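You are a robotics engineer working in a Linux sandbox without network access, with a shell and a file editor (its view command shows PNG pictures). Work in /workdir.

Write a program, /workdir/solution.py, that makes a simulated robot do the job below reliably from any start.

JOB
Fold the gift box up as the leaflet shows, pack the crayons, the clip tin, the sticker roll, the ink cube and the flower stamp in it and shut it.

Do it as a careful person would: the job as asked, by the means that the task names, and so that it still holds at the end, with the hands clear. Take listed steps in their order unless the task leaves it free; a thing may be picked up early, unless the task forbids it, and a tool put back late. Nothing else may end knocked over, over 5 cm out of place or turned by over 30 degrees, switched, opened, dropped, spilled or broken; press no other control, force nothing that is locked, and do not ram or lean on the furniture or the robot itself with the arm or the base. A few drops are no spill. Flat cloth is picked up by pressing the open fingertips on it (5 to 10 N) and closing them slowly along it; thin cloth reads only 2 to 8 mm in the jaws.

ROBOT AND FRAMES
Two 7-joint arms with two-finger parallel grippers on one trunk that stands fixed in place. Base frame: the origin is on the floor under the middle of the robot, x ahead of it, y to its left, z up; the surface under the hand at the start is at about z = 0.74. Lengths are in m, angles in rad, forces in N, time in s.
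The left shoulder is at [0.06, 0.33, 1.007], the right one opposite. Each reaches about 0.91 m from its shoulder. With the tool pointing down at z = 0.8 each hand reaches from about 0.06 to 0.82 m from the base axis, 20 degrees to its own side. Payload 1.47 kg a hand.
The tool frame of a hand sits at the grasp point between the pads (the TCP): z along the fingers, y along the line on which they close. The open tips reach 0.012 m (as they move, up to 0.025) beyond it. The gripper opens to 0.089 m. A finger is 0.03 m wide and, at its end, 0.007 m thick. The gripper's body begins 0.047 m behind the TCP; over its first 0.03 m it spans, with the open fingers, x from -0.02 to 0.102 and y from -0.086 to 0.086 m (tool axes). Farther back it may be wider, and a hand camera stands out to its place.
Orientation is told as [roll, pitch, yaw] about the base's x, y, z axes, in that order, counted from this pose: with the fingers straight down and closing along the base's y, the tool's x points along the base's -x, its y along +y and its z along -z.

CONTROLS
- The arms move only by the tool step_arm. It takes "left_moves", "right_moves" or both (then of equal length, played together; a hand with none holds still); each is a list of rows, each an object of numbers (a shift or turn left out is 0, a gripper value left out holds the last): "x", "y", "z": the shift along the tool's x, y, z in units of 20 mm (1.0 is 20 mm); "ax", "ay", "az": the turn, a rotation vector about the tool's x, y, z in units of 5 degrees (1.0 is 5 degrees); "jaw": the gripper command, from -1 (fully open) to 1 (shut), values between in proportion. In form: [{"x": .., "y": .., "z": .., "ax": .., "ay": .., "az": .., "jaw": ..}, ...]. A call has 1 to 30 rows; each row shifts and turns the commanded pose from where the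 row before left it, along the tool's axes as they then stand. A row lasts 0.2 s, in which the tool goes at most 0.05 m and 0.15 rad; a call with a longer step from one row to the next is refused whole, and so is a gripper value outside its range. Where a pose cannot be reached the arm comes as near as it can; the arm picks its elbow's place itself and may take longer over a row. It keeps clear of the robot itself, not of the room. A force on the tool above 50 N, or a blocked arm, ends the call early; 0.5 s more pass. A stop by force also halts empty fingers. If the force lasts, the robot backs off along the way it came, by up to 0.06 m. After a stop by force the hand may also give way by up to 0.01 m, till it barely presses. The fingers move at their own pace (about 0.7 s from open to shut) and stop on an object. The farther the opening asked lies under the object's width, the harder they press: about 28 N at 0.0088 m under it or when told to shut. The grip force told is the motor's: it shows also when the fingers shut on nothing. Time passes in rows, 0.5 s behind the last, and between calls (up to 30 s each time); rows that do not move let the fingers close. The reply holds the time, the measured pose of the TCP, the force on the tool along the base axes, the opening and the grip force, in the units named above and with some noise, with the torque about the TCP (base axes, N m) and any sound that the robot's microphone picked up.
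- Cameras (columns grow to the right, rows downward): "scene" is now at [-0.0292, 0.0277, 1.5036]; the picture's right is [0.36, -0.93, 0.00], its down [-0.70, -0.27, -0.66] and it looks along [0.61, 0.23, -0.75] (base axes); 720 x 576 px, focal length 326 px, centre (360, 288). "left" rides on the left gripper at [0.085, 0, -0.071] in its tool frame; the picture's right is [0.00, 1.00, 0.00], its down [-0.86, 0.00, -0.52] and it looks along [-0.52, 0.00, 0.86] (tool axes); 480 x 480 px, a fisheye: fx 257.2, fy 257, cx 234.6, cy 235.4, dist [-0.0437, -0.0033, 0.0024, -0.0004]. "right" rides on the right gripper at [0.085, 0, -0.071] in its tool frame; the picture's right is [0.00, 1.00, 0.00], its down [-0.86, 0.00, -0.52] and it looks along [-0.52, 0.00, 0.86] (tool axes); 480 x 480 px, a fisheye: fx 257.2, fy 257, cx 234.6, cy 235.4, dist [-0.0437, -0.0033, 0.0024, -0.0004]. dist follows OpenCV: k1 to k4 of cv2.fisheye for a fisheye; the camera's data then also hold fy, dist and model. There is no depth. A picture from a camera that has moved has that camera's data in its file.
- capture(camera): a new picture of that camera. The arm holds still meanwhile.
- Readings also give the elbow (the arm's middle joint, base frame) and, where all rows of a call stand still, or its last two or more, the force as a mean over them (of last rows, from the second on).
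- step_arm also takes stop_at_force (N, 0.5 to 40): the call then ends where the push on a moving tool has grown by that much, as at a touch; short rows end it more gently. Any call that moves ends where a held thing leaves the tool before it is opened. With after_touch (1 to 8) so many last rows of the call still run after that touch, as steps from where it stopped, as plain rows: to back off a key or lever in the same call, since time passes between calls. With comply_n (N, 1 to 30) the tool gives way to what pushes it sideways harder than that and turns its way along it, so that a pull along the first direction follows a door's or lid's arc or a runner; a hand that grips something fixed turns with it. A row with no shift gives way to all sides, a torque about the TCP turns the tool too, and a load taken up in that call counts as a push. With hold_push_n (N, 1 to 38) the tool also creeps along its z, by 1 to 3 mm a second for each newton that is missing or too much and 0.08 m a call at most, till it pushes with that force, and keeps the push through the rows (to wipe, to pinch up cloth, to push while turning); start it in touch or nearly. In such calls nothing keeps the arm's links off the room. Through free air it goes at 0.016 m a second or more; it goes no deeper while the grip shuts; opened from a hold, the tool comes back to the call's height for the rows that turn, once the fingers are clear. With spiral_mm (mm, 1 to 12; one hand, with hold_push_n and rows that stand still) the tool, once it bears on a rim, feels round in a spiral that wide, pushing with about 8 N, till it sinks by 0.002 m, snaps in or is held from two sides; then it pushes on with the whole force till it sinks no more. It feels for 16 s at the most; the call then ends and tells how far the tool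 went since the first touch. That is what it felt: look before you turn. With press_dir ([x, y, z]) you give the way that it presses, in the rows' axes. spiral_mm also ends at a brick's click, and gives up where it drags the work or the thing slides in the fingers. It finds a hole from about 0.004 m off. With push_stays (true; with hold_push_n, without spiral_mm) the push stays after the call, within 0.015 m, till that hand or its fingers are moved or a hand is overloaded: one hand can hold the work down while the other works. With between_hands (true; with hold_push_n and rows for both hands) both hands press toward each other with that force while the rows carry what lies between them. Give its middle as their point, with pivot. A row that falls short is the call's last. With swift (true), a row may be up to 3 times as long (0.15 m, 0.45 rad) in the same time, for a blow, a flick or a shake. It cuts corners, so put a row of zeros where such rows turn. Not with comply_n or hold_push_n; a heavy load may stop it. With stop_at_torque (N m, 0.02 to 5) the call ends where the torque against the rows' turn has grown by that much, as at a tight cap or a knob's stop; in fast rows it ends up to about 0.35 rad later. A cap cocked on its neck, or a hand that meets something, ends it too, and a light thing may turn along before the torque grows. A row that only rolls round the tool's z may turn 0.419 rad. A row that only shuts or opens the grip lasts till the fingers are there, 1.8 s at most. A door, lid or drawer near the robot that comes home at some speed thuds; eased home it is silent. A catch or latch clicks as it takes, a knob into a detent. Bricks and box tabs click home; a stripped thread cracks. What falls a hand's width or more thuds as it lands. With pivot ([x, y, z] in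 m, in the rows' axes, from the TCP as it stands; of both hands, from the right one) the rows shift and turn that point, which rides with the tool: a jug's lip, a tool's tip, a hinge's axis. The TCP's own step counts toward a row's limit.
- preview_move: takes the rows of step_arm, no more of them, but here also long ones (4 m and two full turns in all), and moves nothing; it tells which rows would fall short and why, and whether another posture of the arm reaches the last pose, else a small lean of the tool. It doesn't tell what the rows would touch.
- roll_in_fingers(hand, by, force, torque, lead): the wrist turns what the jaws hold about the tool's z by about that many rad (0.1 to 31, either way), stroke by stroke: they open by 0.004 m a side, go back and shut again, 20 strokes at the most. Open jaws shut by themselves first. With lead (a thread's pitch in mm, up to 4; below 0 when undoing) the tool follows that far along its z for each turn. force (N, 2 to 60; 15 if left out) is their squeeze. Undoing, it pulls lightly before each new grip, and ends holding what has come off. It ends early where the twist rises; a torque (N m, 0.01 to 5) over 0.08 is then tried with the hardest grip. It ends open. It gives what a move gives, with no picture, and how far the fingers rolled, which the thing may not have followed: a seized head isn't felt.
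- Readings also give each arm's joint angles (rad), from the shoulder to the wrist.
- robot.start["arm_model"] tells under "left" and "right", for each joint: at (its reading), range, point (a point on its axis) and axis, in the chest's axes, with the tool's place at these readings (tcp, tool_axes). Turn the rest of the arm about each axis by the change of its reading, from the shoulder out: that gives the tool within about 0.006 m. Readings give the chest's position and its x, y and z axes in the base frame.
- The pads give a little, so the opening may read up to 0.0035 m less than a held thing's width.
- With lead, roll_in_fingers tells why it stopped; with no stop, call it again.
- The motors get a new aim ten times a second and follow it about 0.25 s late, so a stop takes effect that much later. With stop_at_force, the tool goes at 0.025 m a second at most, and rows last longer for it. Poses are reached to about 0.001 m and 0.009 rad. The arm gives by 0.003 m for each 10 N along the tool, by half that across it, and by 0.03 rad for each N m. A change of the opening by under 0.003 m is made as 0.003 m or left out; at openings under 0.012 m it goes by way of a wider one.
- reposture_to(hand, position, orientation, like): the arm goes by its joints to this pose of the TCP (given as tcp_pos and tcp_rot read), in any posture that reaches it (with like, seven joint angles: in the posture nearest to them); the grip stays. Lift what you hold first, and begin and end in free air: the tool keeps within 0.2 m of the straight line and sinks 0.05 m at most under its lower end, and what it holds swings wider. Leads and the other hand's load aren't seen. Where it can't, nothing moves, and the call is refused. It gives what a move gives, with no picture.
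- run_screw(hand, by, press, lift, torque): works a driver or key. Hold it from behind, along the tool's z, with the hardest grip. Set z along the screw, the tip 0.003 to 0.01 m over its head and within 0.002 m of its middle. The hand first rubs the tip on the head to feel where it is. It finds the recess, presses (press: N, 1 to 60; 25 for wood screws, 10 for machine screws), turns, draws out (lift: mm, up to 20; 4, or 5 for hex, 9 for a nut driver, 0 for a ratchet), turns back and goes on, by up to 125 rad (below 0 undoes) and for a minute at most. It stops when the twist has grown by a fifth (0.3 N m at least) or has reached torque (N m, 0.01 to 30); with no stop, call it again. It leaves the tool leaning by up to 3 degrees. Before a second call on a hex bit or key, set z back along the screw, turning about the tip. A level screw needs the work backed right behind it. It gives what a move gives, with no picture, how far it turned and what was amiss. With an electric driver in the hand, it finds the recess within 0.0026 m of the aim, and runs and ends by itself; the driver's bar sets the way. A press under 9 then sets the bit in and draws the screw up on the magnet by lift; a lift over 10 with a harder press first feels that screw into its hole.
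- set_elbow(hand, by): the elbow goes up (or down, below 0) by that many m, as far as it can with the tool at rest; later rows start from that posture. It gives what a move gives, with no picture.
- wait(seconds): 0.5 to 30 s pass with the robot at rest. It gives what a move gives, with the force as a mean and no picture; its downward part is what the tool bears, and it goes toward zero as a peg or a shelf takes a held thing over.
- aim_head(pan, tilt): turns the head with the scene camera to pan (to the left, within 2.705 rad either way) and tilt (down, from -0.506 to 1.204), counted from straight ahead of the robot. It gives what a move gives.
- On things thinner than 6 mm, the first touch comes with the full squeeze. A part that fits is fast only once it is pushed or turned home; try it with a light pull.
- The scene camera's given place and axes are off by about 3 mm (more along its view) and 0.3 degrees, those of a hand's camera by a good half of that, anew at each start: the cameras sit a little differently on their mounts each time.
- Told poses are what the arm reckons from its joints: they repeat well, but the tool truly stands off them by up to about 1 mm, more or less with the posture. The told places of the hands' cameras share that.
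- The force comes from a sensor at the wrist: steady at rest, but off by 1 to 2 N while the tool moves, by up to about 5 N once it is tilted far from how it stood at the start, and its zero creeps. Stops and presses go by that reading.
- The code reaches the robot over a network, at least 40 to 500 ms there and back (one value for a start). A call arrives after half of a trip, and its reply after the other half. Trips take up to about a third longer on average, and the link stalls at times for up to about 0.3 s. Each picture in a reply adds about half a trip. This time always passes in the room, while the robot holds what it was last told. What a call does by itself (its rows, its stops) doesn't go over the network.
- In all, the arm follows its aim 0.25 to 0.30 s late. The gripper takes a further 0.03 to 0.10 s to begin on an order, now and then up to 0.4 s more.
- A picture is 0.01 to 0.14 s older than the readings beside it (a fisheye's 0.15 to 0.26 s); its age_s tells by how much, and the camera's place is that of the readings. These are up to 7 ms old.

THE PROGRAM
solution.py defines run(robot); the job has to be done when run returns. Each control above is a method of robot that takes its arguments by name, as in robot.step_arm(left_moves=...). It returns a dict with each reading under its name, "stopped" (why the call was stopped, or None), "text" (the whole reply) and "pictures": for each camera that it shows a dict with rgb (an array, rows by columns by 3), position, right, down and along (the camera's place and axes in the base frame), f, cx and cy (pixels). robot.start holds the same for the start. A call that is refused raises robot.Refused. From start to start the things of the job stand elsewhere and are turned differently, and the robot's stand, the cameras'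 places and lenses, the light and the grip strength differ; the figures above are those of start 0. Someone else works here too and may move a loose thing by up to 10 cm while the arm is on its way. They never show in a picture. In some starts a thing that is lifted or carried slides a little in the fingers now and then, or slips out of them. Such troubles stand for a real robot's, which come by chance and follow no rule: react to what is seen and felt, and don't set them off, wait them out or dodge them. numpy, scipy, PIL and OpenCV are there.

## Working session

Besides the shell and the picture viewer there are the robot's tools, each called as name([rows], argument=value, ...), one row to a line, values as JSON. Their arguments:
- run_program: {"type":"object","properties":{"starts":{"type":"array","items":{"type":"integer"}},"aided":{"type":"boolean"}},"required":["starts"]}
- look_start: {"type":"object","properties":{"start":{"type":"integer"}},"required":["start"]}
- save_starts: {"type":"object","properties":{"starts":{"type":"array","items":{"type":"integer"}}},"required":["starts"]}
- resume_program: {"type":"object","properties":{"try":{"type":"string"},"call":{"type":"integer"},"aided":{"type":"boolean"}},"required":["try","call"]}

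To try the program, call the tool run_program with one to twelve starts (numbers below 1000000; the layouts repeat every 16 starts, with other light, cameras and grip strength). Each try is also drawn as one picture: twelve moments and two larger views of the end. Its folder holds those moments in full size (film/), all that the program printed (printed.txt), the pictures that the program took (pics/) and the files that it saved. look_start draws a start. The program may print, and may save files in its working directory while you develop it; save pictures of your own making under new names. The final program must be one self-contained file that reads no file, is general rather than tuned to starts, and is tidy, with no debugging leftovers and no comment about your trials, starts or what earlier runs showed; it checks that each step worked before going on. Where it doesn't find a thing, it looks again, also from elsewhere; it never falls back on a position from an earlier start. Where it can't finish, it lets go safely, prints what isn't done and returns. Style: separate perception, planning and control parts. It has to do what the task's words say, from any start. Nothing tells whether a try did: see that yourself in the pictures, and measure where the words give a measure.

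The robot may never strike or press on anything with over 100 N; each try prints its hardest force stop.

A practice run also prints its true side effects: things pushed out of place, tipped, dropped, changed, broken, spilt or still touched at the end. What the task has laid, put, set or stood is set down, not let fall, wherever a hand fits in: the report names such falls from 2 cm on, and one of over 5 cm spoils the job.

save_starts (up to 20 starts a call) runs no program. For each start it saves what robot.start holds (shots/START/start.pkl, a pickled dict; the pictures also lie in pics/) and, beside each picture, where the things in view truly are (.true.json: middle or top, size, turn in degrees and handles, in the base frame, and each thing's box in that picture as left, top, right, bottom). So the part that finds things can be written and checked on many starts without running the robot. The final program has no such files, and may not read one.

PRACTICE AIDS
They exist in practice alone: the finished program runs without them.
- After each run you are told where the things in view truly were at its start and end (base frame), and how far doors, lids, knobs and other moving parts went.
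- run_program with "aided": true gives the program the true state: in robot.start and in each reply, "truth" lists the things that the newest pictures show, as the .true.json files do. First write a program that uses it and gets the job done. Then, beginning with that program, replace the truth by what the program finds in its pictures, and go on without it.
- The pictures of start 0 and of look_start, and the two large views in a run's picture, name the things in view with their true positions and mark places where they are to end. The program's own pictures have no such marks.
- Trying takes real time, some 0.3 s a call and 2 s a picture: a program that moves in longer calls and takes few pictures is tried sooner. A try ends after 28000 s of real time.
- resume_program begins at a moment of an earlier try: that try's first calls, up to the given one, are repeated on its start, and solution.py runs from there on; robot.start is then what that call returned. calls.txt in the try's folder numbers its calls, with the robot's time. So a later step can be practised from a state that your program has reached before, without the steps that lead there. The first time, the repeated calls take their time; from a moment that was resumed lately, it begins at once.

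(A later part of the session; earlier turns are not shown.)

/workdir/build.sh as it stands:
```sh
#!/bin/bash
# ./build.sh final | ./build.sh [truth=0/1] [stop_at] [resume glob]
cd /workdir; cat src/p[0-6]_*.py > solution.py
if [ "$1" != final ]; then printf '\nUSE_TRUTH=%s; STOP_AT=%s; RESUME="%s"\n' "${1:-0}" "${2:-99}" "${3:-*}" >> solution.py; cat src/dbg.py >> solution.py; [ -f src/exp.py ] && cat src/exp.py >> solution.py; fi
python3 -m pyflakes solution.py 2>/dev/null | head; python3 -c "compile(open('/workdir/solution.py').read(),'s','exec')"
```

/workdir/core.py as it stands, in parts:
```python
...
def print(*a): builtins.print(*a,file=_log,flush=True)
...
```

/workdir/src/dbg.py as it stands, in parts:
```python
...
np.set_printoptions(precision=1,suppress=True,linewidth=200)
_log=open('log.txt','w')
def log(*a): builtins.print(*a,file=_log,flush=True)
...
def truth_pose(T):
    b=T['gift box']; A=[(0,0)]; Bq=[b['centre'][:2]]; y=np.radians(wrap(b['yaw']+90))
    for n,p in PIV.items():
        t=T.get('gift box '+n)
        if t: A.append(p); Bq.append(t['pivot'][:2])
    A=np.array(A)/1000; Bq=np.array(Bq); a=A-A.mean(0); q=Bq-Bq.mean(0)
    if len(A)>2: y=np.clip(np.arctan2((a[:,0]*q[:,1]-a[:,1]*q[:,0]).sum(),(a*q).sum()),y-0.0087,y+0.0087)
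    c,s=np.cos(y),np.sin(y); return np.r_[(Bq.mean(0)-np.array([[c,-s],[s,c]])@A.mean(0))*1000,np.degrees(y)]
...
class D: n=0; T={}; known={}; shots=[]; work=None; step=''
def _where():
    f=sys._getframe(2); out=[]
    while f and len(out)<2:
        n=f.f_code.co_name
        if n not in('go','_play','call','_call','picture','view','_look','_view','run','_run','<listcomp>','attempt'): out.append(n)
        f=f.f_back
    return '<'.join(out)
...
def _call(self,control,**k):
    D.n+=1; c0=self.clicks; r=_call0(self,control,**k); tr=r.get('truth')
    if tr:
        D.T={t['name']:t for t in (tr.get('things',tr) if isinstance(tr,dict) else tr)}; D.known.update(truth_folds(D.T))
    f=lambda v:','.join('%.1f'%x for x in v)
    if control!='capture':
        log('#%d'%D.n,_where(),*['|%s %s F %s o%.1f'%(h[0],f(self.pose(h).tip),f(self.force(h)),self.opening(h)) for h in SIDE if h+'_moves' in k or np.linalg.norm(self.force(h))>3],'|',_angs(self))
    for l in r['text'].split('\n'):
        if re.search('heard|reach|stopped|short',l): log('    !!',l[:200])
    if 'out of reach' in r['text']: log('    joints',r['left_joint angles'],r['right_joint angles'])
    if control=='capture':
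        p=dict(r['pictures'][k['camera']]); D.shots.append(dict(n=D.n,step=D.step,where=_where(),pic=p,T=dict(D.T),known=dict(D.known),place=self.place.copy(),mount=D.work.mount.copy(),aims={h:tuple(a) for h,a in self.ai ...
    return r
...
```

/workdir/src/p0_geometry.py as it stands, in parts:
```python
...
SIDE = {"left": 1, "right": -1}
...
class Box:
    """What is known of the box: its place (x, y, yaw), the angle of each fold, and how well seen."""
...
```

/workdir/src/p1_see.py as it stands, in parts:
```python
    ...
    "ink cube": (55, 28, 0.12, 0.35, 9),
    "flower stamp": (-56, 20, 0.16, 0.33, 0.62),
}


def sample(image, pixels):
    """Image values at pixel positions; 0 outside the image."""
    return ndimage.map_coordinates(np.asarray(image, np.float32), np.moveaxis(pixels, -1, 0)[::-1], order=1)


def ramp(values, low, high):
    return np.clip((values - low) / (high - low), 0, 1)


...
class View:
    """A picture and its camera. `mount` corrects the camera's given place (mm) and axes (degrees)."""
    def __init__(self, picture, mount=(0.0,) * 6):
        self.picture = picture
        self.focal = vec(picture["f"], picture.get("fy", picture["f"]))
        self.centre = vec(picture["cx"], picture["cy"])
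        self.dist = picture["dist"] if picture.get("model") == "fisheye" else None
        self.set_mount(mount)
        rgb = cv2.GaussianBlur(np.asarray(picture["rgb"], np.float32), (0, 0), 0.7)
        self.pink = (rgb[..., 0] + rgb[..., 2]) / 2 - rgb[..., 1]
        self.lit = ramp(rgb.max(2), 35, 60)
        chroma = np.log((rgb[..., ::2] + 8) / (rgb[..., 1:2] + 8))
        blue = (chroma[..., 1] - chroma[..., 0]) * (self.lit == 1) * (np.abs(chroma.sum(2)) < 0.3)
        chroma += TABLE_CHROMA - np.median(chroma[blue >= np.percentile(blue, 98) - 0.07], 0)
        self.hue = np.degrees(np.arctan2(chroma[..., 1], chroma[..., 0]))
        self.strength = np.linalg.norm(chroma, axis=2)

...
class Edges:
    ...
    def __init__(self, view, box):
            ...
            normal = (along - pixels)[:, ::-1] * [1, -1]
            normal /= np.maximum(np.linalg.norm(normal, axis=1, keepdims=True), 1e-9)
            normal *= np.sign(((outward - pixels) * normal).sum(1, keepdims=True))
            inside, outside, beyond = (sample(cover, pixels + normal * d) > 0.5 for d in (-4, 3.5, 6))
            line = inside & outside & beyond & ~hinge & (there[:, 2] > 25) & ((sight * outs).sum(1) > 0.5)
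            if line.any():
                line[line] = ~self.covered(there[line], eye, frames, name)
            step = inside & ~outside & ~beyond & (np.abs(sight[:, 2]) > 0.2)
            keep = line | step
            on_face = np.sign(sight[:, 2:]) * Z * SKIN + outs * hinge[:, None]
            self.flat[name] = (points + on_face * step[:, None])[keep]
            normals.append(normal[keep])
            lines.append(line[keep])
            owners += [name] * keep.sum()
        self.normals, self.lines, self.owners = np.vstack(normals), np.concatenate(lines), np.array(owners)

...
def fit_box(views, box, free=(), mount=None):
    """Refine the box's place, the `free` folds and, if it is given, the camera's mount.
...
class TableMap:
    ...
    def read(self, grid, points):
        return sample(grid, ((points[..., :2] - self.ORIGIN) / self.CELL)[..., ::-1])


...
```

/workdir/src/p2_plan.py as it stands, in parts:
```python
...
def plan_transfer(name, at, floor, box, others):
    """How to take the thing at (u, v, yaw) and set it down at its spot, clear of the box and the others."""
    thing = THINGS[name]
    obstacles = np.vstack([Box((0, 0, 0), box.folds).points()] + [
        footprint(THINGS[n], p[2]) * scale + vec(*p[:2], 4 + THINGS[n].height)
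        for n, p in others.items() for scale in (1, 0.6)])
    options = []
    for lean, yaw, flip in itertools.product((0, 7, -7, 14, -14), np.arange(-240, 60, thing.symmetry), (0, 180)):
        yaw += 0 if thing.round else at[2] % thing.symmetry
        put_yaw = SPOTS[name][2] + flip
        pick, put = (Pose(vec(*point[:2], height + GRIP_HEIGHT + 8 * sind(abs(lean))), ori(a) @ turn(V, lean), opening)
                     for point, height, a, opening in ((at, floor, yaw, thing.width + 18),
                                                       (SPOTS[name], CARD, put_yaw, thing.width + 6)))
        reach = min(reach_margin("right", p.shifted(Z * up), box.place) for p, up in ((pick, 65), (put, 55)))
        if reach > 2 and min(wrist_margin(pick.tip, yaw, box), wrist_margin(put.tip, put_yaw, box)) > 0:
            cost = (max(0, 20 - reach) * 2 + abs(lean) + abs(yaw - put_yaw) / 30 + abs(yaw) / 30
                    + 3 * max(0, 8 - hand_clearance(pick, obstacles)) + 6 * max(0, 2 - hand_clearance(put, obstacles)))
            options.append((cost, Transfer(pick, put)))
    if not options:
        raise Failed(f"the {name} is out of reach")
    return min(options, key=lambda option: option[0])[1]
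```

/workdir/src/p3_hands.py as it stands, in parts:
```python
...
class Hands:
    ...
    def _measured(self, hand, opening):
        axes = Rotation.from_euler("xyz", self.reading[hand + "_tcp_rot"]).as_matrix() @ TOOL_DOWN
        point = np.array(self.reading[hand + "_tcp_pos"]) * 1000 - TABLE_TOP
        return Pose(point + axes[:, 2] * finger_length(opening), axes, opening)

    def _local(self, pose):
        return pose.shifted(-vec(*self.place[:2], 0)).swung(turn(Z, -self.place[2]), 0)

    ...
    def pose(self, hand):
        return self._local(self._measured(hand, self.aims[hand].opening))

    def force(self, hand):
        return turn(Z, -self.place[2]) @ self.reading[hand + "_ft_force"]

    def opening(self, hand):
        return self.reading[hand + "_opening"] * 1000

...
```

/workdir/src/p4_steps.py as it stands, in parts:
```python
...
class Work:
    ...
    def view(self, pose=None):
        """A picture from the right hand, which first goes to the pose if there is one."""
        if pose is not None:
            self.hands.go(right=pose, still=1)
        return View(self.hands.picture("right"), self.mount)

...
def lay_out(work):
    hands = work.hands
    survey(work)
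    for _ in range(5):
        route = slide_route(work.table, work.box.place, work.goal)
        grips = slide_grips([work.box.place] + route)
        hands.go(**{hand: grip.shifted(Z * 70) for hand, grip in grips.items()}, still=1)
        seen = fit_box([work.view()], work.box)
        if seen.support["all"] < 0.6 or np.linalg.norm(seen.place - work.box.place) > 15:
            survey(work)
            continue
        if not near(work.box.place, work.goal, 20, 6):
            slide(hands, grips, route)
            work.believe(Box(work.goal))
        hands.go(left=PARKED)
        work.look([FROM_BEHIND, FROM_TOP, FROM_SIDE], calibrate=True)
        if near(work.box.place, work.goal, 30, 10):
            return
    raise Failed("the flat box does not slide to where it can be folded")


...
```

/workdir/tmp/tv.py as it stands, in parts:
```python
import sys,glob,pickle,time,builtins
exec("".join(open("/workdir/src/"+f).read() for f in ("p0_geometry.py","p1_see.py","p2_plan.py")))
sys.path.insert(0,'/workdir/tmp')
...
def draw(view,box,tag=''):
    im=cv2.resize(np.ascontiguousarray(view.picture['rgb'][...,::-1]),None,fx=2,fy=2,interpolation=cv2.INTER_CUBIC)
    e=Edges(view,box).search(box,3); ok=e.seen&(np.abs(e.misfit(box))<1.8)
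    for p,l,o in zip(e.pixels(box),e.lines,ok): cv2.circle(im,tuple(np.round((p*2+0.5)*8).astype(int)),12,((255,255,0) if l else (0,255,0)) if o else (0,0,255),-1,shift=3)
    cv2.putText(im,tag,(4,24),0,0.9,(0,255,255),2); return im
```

View /workdir/tmp/a.png

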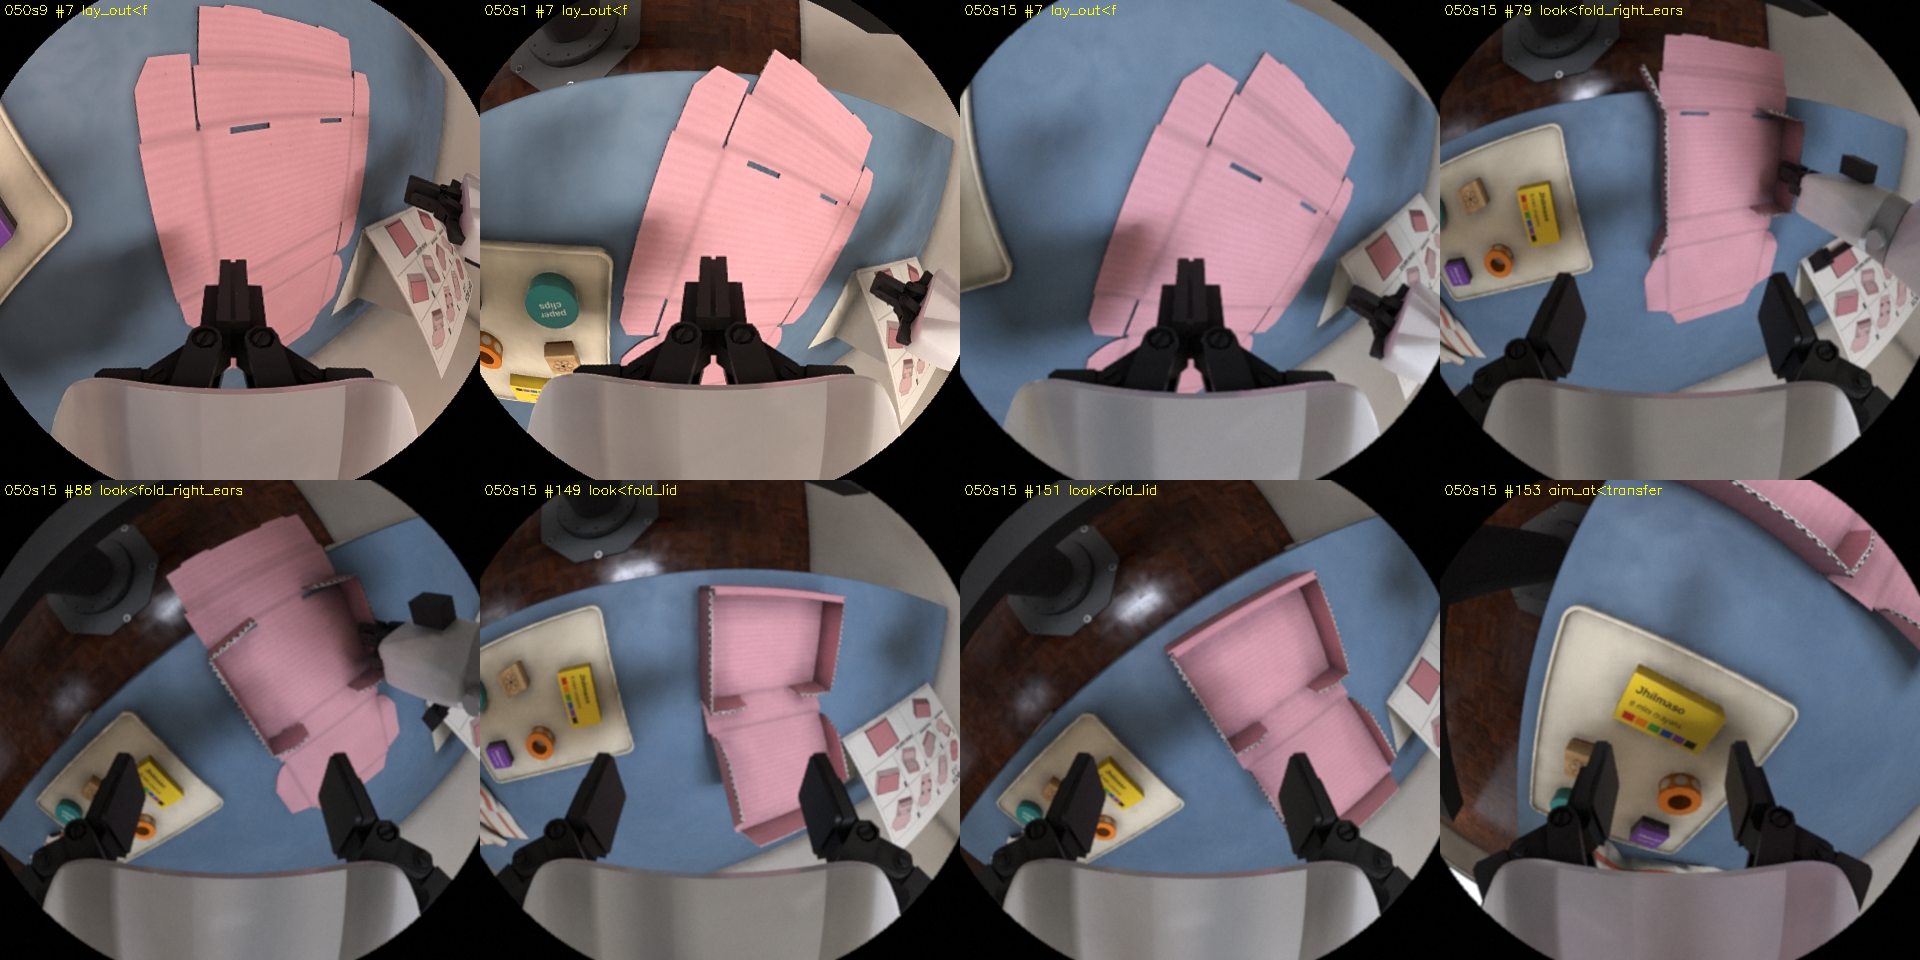

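View /workdir/runs/050_start5/film.png

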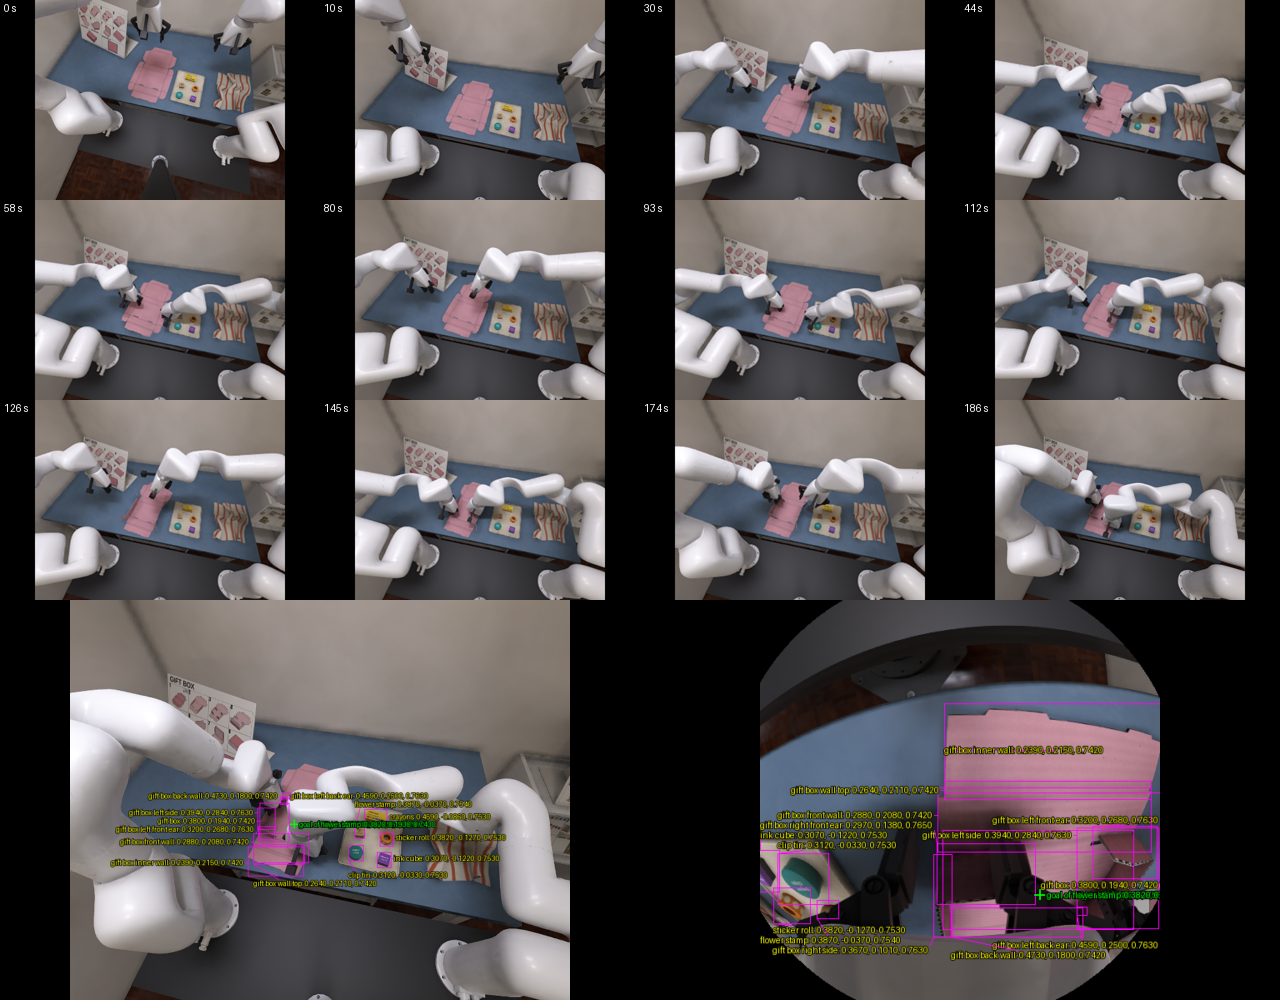

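```bash
cd /workdir && cat > tmp/ed.py <<'E'
def sub(f,a,b,n=1):
    f='/workdir/src/'+f; s=open(f).read(); assert s.count(a)>=1,(f,a); assert n is None or s.count(a)==n,(f,a,s.count(a)); open(f,'w').write(s.replace(a,b))
E
python3 - <<'E'
exec(open('/workdir/tmp/ed.py').read())
sub('p2_plan.py','np.arange(-240, 60, thing.symmetry)','np.arange(-360, 60, thing.symmetry)')
sub('p1_see.py','''        self.lit = ramp(rgb.max(2), 35, 60)
''','''        self.usable = np.ones(rgb.shape[:2], np.float32)
        if self.dist is not None:
            down, right = np.indices(rgb.shape[:2]) - self.centre[::-1, None, None]
            self.usable *= (down < BODY_FROM * self.focal[1]) & (np.hypot(down, right) < LENS_FIELD * self.focal[1])
        self.lit = ramp(rgb.max(2), 35, 60) * self.usable
''')
sub('p1_see.py','''def sample(image''','''# In a hand camera's picture, from its centre in focal lengths: the gripper's body and the lens's rim.
BODY_FROM, LENS_FIELD = 0.5, 0.96


def sample(image''')
sub('p1_see.py','''"flower stamp": (-56, 20, 0.16, 0.33, 0.62),
}


''','''"flower stamp": (-56, 20, 0.16, 0.33, 0.62),
}
''')
sub('p1_see.py','keep = line | step','keep = (line | step) & (sample(view.usable, pixels) > 0.5)')
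sub('dbg.py',"f(self.pose(h).tip),f(self.force(h)),self.opening(h))","f(self._local(self._measured(h,self.opening(h) if self.opening(h)>13 else 0)).tip),f(self.force(h)),self.opening(h))")
sub('dbg.py',"    for l in r['text']","    if control!='capture': _jl.write('#%d %s L %s e%s R %s e%s\\n'%(D.n,_where(),*[np.round(self.reading[h+q],2).tolist() for h in SIDE for q in('_joint angles','_elbow')])); _jl.flush()\n    for l in r['text']")
sub('dbg.py',"_log=open('log.txt','w')","_log=open('log.txt','w'); _jl=open('joints.txt','w')")
E
cat > tmp/t7.py <<'E'
exec(open('/workdir/tmp/tv.py').read())
for f in sorted(glob.glob('/workdir/runs/050*/shots.pkl')):
    for s in pickle.load(open(f,'rb')):
        if s['where'].startswith('lay_out'):
            b=fit_box([View(s['pic'])],Box(s['place'])); print(f[14:26],s['n'],b.place-truth_pose(s['T']),'%.2f'%b.support['all'])
E
python3 tmp/t7.py; ./build.sh 1
```

```text
050_start1/s 7 [ 2.7 -1.3  0.2] 0.57
050_start1/s 14 [ 2.5 -1.5  0.2] 0.56
050_start1/s 21 [ 2.5 -0.9  0.2] 0.57
050_start1/s 28 [ 2.  -1.1  0.2] 0.59
050_start1/s 35 [ 2.5 -1.5  0.2] 0.59
050_start15/ 7 [-1.2 -2.3  0.2] 0.93
050_start5/s 7 [-1.5 -2.1  0. ] 0.99
050_start9/s 7 [4.  2.  0.3] 0.52
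050_start9/s 14 [3.3 1.4 0.3] 0.48
050_start9/s 21 [3.3 0.9 0.3] 0.46
050_start9/s 28 [3.8 1.2 0.3] 0.47
050_start9/s 35 [3.3 1.2 0.3] 0.49
```

```bash
cd /workdir && cat > tmp/t7.py <<'E'
exec(open('/workdir/tmp/tv.py').read())
ims=[]
for f in sorted(glob.glob('/workdir/runs/050*/shots.pkl')):
    for s in pickle.load(open(f,'rb')):
        if s['n']==7:
            v=View(s['pic']); b=fit_box([v],Box(s['place'])); print(f[14:26],s['n'],b.place-truth_pose(s['T']),'%.2f'%b.support['all'],end=' ')
            if b.support['all']<0.6: ims.append(draw(v,b))
            m=np.zeros(6); b=fit_box([v],Box(s['place']),mount=m); print(b.place-truth_pose(s['T']),'%.2f'%b.support['all'],m)
cv2.imwrite('tmp/a.png',np.hstack(ims)[:760])
E
python3 tmp/t7.py
```

```text
050_start1/s 7 [ 2.7 -1.3  0.2] 0.57 [-0.5 -0.5  0. ] 1.00 [ 0.4  1.1 -5.2  0.  -0.  -0. ]
050_start15/ 7 [-1.2 -2.3  0.2] 0.93 [-2.6 -1.6  0.1] 0.98 [ 0.3  0.4 -2.6 -0.   0.  -0. ]
050_start5/s 7 [-1.5 -2.1  0. ] 0.99 [-0.6 -2.1  0.1] 0.98 [ 0.1  0.1 -0.2 -0.2 -0.  -0. ]
050_start9/s 7 [4.  2.  0.3] 0.52 [0.6 1.2 0.2] 0.97 [ 0.7  0.4 -5.1 -0.1  0.  -0. ]
```

View /workdir/tmp/a.png

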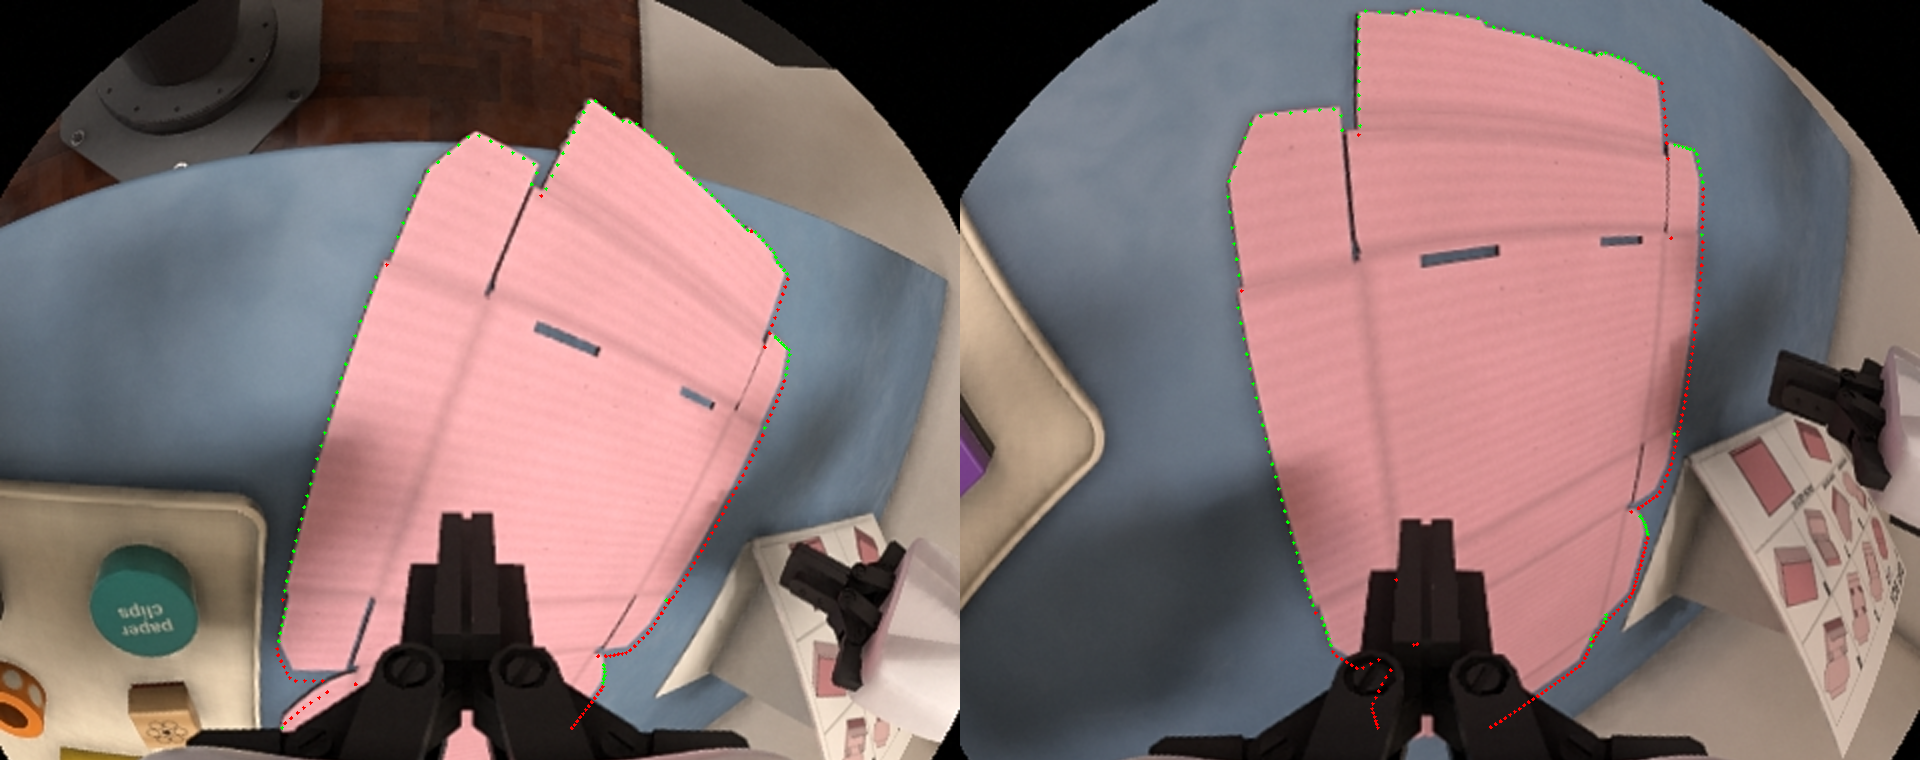

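```bash
cd /workdir && python3 - <<'E'
exec(open('/workdir/tmp/ed.py').read())
sub('p4_steps.py','seen = fit_box([work.view()], work.box)','seen = fit_box([work.view()], work.box, mount=work.mount.copy())')
E
./build.sh 1
```

```text
(no output)
```

run_program(starts=[15,9,1,5], aided=true)

```text
start 15: the program ran to its end; ended at 55 s after 30 calls; force stops 0; side effects: swap right side is still touched; picture: runs/051_start15/film.png
truly, at the start (base frame, m): gift box middle [0.594, 0.256, 0.741], turned -118.0 degrees; crayons middle [0.46, 0.004, 0.753], turned -3.0 degrees; gift box inside top [0.595, 0.255, 0.743], turned -118.0 degrees; clip tin middle [0.418, -0.147, 0.753], turned 11.0 degrees; sticker roll middle [0.506, -0.071, 0.753], turned 1.0 degrees; ink cube middle [0.508, -0.146, 0.753], turned -5.0 degrees; flower stamp middle [0.416, -0.072, 0.754], turned 9.0 degrees; gift box right front ear middle [0.457, 0.2, 0.741], turned to -0.0 degrees (shut 90.0, open 0.0); gift box front wall middle [0.511, 0.3, 0.741], turned to -0.0 degrees (shut 90.0, open 0.0); gift box wall top middle [0.489, 0.311, 0.741], turned to -0.0 degrees (shut 90.0, open 0.0); gift box inner wall middle [0.468, 0.322, 0.741], turned to 0.0 degrees (shut 90.0, open 0.0); gift box right side middle [0.541, 0.156, 0.741], turned to 0.0 degrees (shut 90.0, open 0.0); cream goods tray middle [0.461, -0.071, 0.745], turned 1.0 degrees; gift box left front ear middle [0.562, 0.4, 0.741], turned to -0.0 degrees (shut 90.0, open 0.0); rag middle [0.577, -0.317, 0.75], its own corners [[0.436, -0.217, 0.741], [0.438, -0.39, 0.744], [0.723, -0.439, 0.741], [0.712, -0.225, 0.741]], 58% lying open; gift box right back ear middle [0.623, 0.113, 0.741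], turned to 0.0 degrees (shut 90.0, open 0.0)
truly, at the end (base frame, m): gift box middle [0.455, 0.249, 0.741], turned -98.0 degrees; crayons middle [0.46, 0.004, 0.753], turned -3.0 degrees; gift box inside top [0.456, 0.249, 0.743], turned -98.0 degrees; clip tin middle [0.418, -0.147, 0.753], turned 11.0 degrees; sticker roll middle [0.506, -0.071, 0.753], turned 1.0 degrees; ink cube middle [0.508, -0.146, 0.753], turned -5.0 degrees; flower stamp middle [0.416, -0.072, 0.754], turned 9.0 degrees; gift box left side middle [0.471, 0.361, 0.742], turned to -0.0 degrees (shut 90.0, open 0.0); gift box right side middle [0.439, 0.137, 0.741], turned to -0.1 degrees (shut 90.0, open 0.0); gift box left back ear middle [0.562, 0.348, 0.742], turned to 0.5 degrees (shut 90.0, open 0.0); gift box right back ear middle [0.531, 0.124, 0.742], turned to 1.3 degrees (shut 90.0, open 0.0); gift box right front ear middle [0.344, 0.151, 0.742], turned to 1.4 degrees (shut 90.0, open 0.0); gift box left front ear middle [0.376, 0.375, 0.742], turned to 0.0 degrees (shut 90.0, open 0.0); gift box back wall middle [0.547, 0.236, 0.741], turned to 0.0 degrees (shut 90.0, open 0.0); gift box front wall middle [0.362, 0.262, 0.742], turned to 0.2 degrees (shut 90.0, open 0.0); gift box wall top middle [0.338, 0.266, 0.742], turned to -0.0 degrees (shut 90.0, open 0.0)
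truly, parts that move: gift box right front ear turns from 90 (shut) to 0 (open) degrees: -0 at the start, -0 to 1.4 on the way, 1.4 at the end; gift box front wall turns from 90 (shut) to 0 (open) degrees: -0 at the start, -0 to 0.2 on the way, 0.2 at the end; gift box wall top turns from 90 (shut) to 0 (open) degrees: -0 at the start, -0 to -0 on the way, -0 at the end; gift box inner wall turns from 90 (shut) to 0 (open) degrees: 0 at the start, 0 to 0 on the way, -0 at the end; gift box right side turns from 90 (shut) to 0 (open) degrees: 0 at the start, -0.1 to 0 on the way, -0.1 at the end; gift box left front ear turns from 90 (shut) to 0 (open) degrees: -0 at the start, -0 to 0.1 on the way, 0 at the end; gift box right back ear turns from 90 (shut) to 0 (open) degrees: 0 at the start, 0 to 1.3 on the way, 1.3 at the end; gift box left side turns from 90 (shut) to 0 (open) degrees: 0 at the start, -0.1 to 0 on the way, -0 at the end
Stopped, since the left hand feels nothing to push on. Not done: crease the side flaps; fold the side walls up; fold the left ears in; fold the right ears in; fold and latch the front wall; fold back wall, wings and tuck; pack the crayons; pack the clip tin; pack the sticker roll; pack the ink cube; pack the flower stamp; shut the lid

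start 9: the program ran to its end; ended at 234 s after 97 calls; force stops 0; side effects: swap front is still touched; swap left side is still touched; swap inner is still touched; picture: runs/051_start9/film.png
truly, at the start (base frame, m): gift box middle [0.616, 0.32, 0.741], turned -86.0 degrees; crayons middle [0.454, -0.032, 0.753], turned 110.0 degrees; gift box inside top [0.617, 0.32, 0.743], turned -86.0 degrees; clip tin middle [0.609, -0.011, 0.753], turned 124.0 degrees; sticker roll middle [0.503, 0.04, 0.753], turned 114.0 degrees; ink cube middle [0.572, 0.071, 0.753], turned 108.0 degrees; flower stamp middle [0.54, -0.042, 0.754], turned 122.0 degrees; gift box left front ear middle [0.512, 0.426, 0.741], turned to -0.0 degrees (shut 90.0, open 0.0); gift box front wall middle [0.523, 0.314, 0.741], turned to -0.0 degrees (shut 90.0, open 0.0); gift box wall top middle [0.498, 0.312, 0.741], turned to -0.0 degrees (shut 90.0, open 0.0); gift box inner wall middle [0.473, 0.31, 0.741], turned to 0.0 degrees (shut 90.0, open 0.0); cream goods tray middle [0.522, -0.001, 0.745], turned 114.0 degrees; gift box left side middle [0.607, 0.433, 0.741], turned to 0.0 degrees (shut 90.0, open 0.0); gift box right front ear middle [0.529, 0.201, 0.741], turned to -0.0 degrees (shut 90.0, open 0.0); gift box left back ear middle [0.7, 0.44, 0.741], turned to 0.0 degrees (shut 90.0, open 0.0); gift box back wall middle [0.709, 0.327, 0.741], turned to -0.0 degrees (shut 90.0, open 0.0)
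truly, at the end (base frame, m): gift box middle [0.423, 0.27, 0.741], turned -88.0 degrees; crayons middle [0.454, -0.032, 0.753], turned 110.0 degrees; gift box inside top [0.425, 0.27, 0.743], turned -88.0 degrees; clip tin middle [0.609, -0.011, 0.753], turned 124.0 degrees; sticker roll middle [0.503, 0.04, 0.753], turned 114.0 degrees; ink cube middle [0.572, 0.071, 0.753], turned 108.0 degrees; flower stamp middle [0.54, -0.042, 0.754], turned 122.0 degrees; gift box wall top middle [0.343, 0.267, 0.785], turned to 67.3 degrees (shut 90.0, open 0.0); gift box inner wall middle [0.366, 0.268, 0.793], turned to 21.3 degrees (shut 90.0, open 0.0); gift box left side middle [0.42, 0.362, 0.763], turned to 90.0 degrees (shut 90.0, open 0.0); gift box front wall middle [0.346, 0.267, 0.762], turned to 74.2 degrees (shut 90.0, open 0.0); gift box left back ear middle [0.489, 0.34, 0.763], turned to 88.9 degrees (shut 90.0, open 0.0); gift box right front ear middle [0.356, 0.199, 0.767], turned to 86.5 degrees (shut 90.0, open 0.0); gift box left front ear middle [0.352, 0.332, 0.763], turned to 88.6 degrees (shut 90.0, open 0.0); gift box right side middle [0.427, 0.175, 0.763], turned to 81.3 degrees (shut 90.0, open 0.0); gift box back wall middle [0.517, 0.274, 0.741], turned to 0.0 degrees (shut 90.0, open 0.0)
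truly, parts that move: gift box left front ear turns from 90 (shut) to 0 (open) degrees: -0 at the start, -71.9 to 159.1 on the way, 88.6 at the end; gift box front wall turns from 90 (shut) to 0 (open) degrees: -0 at the start, -0 to 90.8 on the way, 74.2 at the end; gift box wall top turns from 90 (shut) to 0 (open) degrees: -0 at the start, -0 to 67.3 on the way, 67.3 at the end; gift box inner wall turns from 90 (shut) to 0 (open) degrees: 0 at the start, 0 to 21.5 on the way, 21.3 at the end; gift box left side turns from 90 (shut) to 0 (open) degrees: 0 at the start, -0.1 to 158.9 on the way, 90 at the end; gift box right front ear turns from 90 (shut) to 0 (open) degrees: -0 at the start, -49.8 to 156.6 on the way, 86.5 at the end; gift box left back ear turns from 90 (shut) to 0 (open) degrees: 0 at the start, -71.9 to 171 on the way, 88.9 at the end; gift box back wall turns from 90 (shut) to 0 (open) degrees: -0 at the start, -0.1 to 10.9 on the way, 0 at the end
Stopped, since the right hand has not got hold of the doubled front wall. Not done: fold and latch the front wall; fold back wall, wings and tuck; pack the crayons; pack the clip tin; pack the sticker roll; pack the ink cube; pack the flower stamp; shut the lid

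start 1: the program ran to its end; ended at 282 s after 121 calls; force stops 0; side effects: swap goods was pushed out of place; paint cloth was pushed out of place; swap left side is still touched; picture: runs/051_start1/film.png
truly, at the start (base frame, m): gift box middle [0.454, 0.232, 0.741], turned -113.0 degrees; crayons middle [0.572, -0.065, 0.753], turned -112.0 degrees; gift box inside top [0.455, 0.231, 0.743], turned -113.0 degrees; clip tin middle [0.443, 0.023, 0.753], turned -98.0 degrees; sticker roll middle [0.487, -0.085, 0.753], turned -108.0 degrees; ink cube middle [0.416, -0.062, 0.753], turned -114.0 degrees; flower stamp middle [0.514, 0.001, 0.754], turned -100.0 degrees; cream goods tray middle [0.501, -0.042, 0.745], turned -108.0 degrees; rag middle [0.527, -0.317, 0.75], its own corners [[0.386, -0.217, 0.741], [0.388, -0.391, 0.744], [0.672, -0.44, 0.741], [0.662, -0.225, 0.741]], 58% lying open; gift box right back ear middle [0.494, 0.092, 0.741], turned to 0.0 degrees (shut 90.0, open 0.0); gift box right lid wing middle [0.582, 0.064, 0.741], turned to 0.0 degrees (shut 90.0, open 0.0); gift box right side middle [0.409, 0.128, 0.741], turned to 0.0 degrees (shut 90.0, open 0.0); gift box front wall middle [0.368, 0.269, 0.741], turned to -0.0 degrees (shut 90.0, open 0.0); gift box right front ear middle [0.321, 0.166, 0.741], turned to -0.0 degrees (shut 90.0, open 0.0); gift box wall top middle [0.345, 0.279, 0.741], turned to -0.0 degrees (shut 90.0, open 0.0); gift box back wall middle [0.539, 0.195, 0.741], turned to -0.0 degrees (shut 90.0, open 0.0)
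truly, at the end (base frame, m): gift box middle [0.381, -0.019, 0.753], turned -96.0 degrees; crayons middle [0.59, -0.252, 0.753], turned -95.0 degrees; gift box inside top [0.383, -0.02, 0.755], turned -96.0 degrees; clip tin middle [0.452, -0.215, 0.753], turned -83.0 degrees; sticker roll middle [0.512, -0.294, 0.753], turned -93.0 degrees; ink cube middle [0.438, -0.29, 0.753], turned -101.0 degrees; flower stamp middle [0.518, -0.21, 0.754], turned -85.0 degrees; gift box left side middle [0.395, 0.071, 0.775], turned to 90.0 degrees (shut 90.0, open 0.0); gift box left back ear middle [0.46, 0.04, 0.764], turned to 87.0 degrees (shut 90.0, open 0.0); gift box left front ear middle [0.321, 0.052, 0.786], turned to 82.9 degrees (shut 90.0, open 0.0); gift box inner wall middle [0.241, -0.004, 0.776], turned to -0.0 degrees (shut 90.0, open 0.0); gift box wall top middle [0.265, -0.007, 0.772], turned to -0.1 degrees (shut 90.0, open 0.0); gift box right front ear middle [0.308, -0.079, 0.789], turned to 82.8 degrees (shut 90.0, open 0.0); gift box front wall middle [0.29, -0.009, 0.768], turned to 0.3 degrees (shut 90.0, open 0.0); gift box back wall middle [0.473, -0.029, 0.742], turned to 8.4 degrees (shut 90.0, open 0.0); gift box right back ear middle [0.446, -0.097, 0.766], turned to 85.4 degrees (shut 90.0, open 0.0)
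truly, parts that move: gift box right back ear turns from 90 (shut) to 0 (open) degrees: 0 at the start, -67.8 to 163.5 on the way, 85.4 at the end; gift box right lid wing turns from 90 (shut) to 0 (open) degrees: 0 at the start, -0.1 to 1.1 on the way, 0.5 at the end; gift box right side turns from 90 (shut) to 0 (open) degrees: 0 at the start, -0.1 to 157.6 on the way, 83.1 at the end; gift box front wall turns from 90 (shut) to 0 (open) degrees: -0 at the start, -0 to 0.3 on the way, 0.3 at the end; gift box right front ear turns from 90 (shut) to 0 (open) degrees: -0 at the start, -67.8 to 160.3 on the way, 82.8 at the end; gift box wall top turns from 90 (shut) to 0 (open) degrees: -0 at the start, -0.1 to -0 on the way, -0.1 at the end; gift box back wall turns from 90 (shut) to 0 (open) degrees: -0 at the start, -1.8 to 10.2 on the way, 8.4 at the end; gift box left front ear turns from 90 (shut) to 0 (open) degrees: -0 at the start, -73 to 159.4 on the way, 82.9 at the end
Stopped, since a pose is out of reach. Not done: fold and latch the front wall; fold back wall, wings and tuck; pack the crayons; pack the clip tin; pack the sticker roll; pack the ink cube; pack the flower stamp; shut the lid

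start 5: the program ran to its end; ended at 189 s after 80 calls; force stops 0; side effects: swap right front ear is still touched; swap left side is still touched; picture: runs/051_start5/film.png
truly, at the start (base frame, m): gift box middle [0.398, 0.176, 0.741], turned -95.0 degrees; crayons middle [0.459, -0.086, 0.753], turned -97.0 degrees; gift box inside top [0.399, 0.175, 0.743], turned -95.0 degrees; clip tin middle [0.312, -0.033, 0.753], turned -83.0 degrees; sticker roll middle [0.382, -0.127, 0.753], turned -93.0 degrees; ink cube middle [0.307, -0.122, 0.753], turned -99.0 degrees; flower stamp middle [0.387, -0.037, 0.754], turned -85.0 degrees; rag middle [0.427, -0.367, 0.75], its own corners [[0.286, -0.267, 0.741], [0.288, -0.44, 0.744], [0.573, -0.489, 0.741], [0.562, -0.275, 0.741]], 58% lying open; cream goods tray middle [0.385, -0.082, 0.745], turned -93.0 degrees; gift box back wall middle [0.491, 0.168, 0.741], turned to -0.0 degrees (shut 90.0, open 0.0); gift box right side middle [0.388, 0.063, 0.741], turned to 0.0 degrees (shut 90.0, open 0.0); gift box right back ear middle [0.481, 0.055, 0.741], turned to 0.0 degrees (shut 90.0, open 0.0); gift box left side middle [0.407, 0.288, 0.741], turned to 0.0 degrees (shut 90.0, open 0.0); gift box front wall middle [0.305, 0.183, 0.741], turned to -0.0 degrees (shut 90.0, open 0.0); gift box left back ear middle [0.499, 0.28, 0.741], turned to 0.0 degrees (shut 90.0, open 0.0); gift box lid middle [0.578, 0.161, 0.741], turned to 0.0 degrees (shut 90.0, open 0.0)
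truly, at the end (base frame, m): gift box middle [0.386, 0.189, 0.742], turned -100.0 degrees; crayons middle [0.459, -0.086, 0.753], turned -97.0 degrees; gift box inside top [0.388, 0.189, 0.743], turned -100.0 degrees; clip tin middle [0.312, -0.033, 0.753], turned -83.0 degrees; sticker roll middle [0.382, -0.127, 0.753], turned -93.0 degrees; ink cube middle [0.307, -0.122, 0.753], turned -99.0 degrees; flower stamp middle [0.387, -0.037, 0.754], turned -85.0 degrees; gift box left side middle [0.402, 0.279, 0.763], turned to 89.9 degrees (shut 90.0, open 0.0); gift box right front ear middle [0.301, 0.136, 0.766], turned to 76.4 degrees (shut 90.0, open 0.0); gift box left back ear middle [0.465, 0.243, 0.763], turned to 88.9 degrees (shut 90.0, open 0.0); gift box left front ear middle [0.326, 0.265, 0.763], turned to 82.1 degrees (shut 90.0, open 0.0); gift box front wall middle [0.294, 0.205, 0.742], turned to 0.1 degrees (shut 90.0, open 0.0); gift box right side middle [0.37, 0.097, 0.763], turned to 85.2 degrees (shut 90.0, open 0.0); gift box wall top middle [0.27, 0.209, 0.742], turned to -0.0 degrees (shut 90.0, open 0.0); gift box inner wall middle [0.245, 0.214, 0.742], turned to -0.0 degrees (shut 90.0, open 0.0); gift box back wall middle [0.478, 0.173, 0.742], turned to -0.1 degrees (shut 90.0, open 0.0)
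truly, parts that move: gift box back wall turns from 90 (shut) to 0 (open) degrees: -0 at the start, -0.2 to 11.9 on the way, -0.1 at the end; gift box right side turns from 90 (shut) to 0 (open) degrees: 0 at the start, -0.1 to 152.2 on the way, 85.2 at the end; gift box right back ear turns from 90 (shut) to 0 (open) degrees: 0 at the start, -48.6 to 0.3 on the way, -22 at the end; gift box left side turns from 90 (shut) to 0 (open) degrees: 0 at the start, -0.1 to 158.9 on the way, 89.9 at the end; gift box front wall turns from 90 (shut) to 0 (open) degrees: -0 at the start, -0 to 1.2 on the way, 0.1 at the end; gift box left back ear turns from 90 (shut) to 0 (open) degrees: 0 at the start, -71.9 to 170.8 on the way, 88.9 at the end; gift box lid turns from 90 (shut) to 0 (open) degrees: 0 at the start, 0 to 0 on the way, -0 at the end; gift box left front ear turns from 90 (shut) to 0 (open) degrees: -0 at the start, -71.9 to 157.7 on the way, 82.1 at the end
Stopped, since a pose is out of reach. Not done: fold the right ears in; fold and latch the front wall; fold back wall, wings and tuck; pack the crayons; pack the clip tin; pack the sticker roll; pack the ink cube; pack the flower stamp; shut the lid
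```

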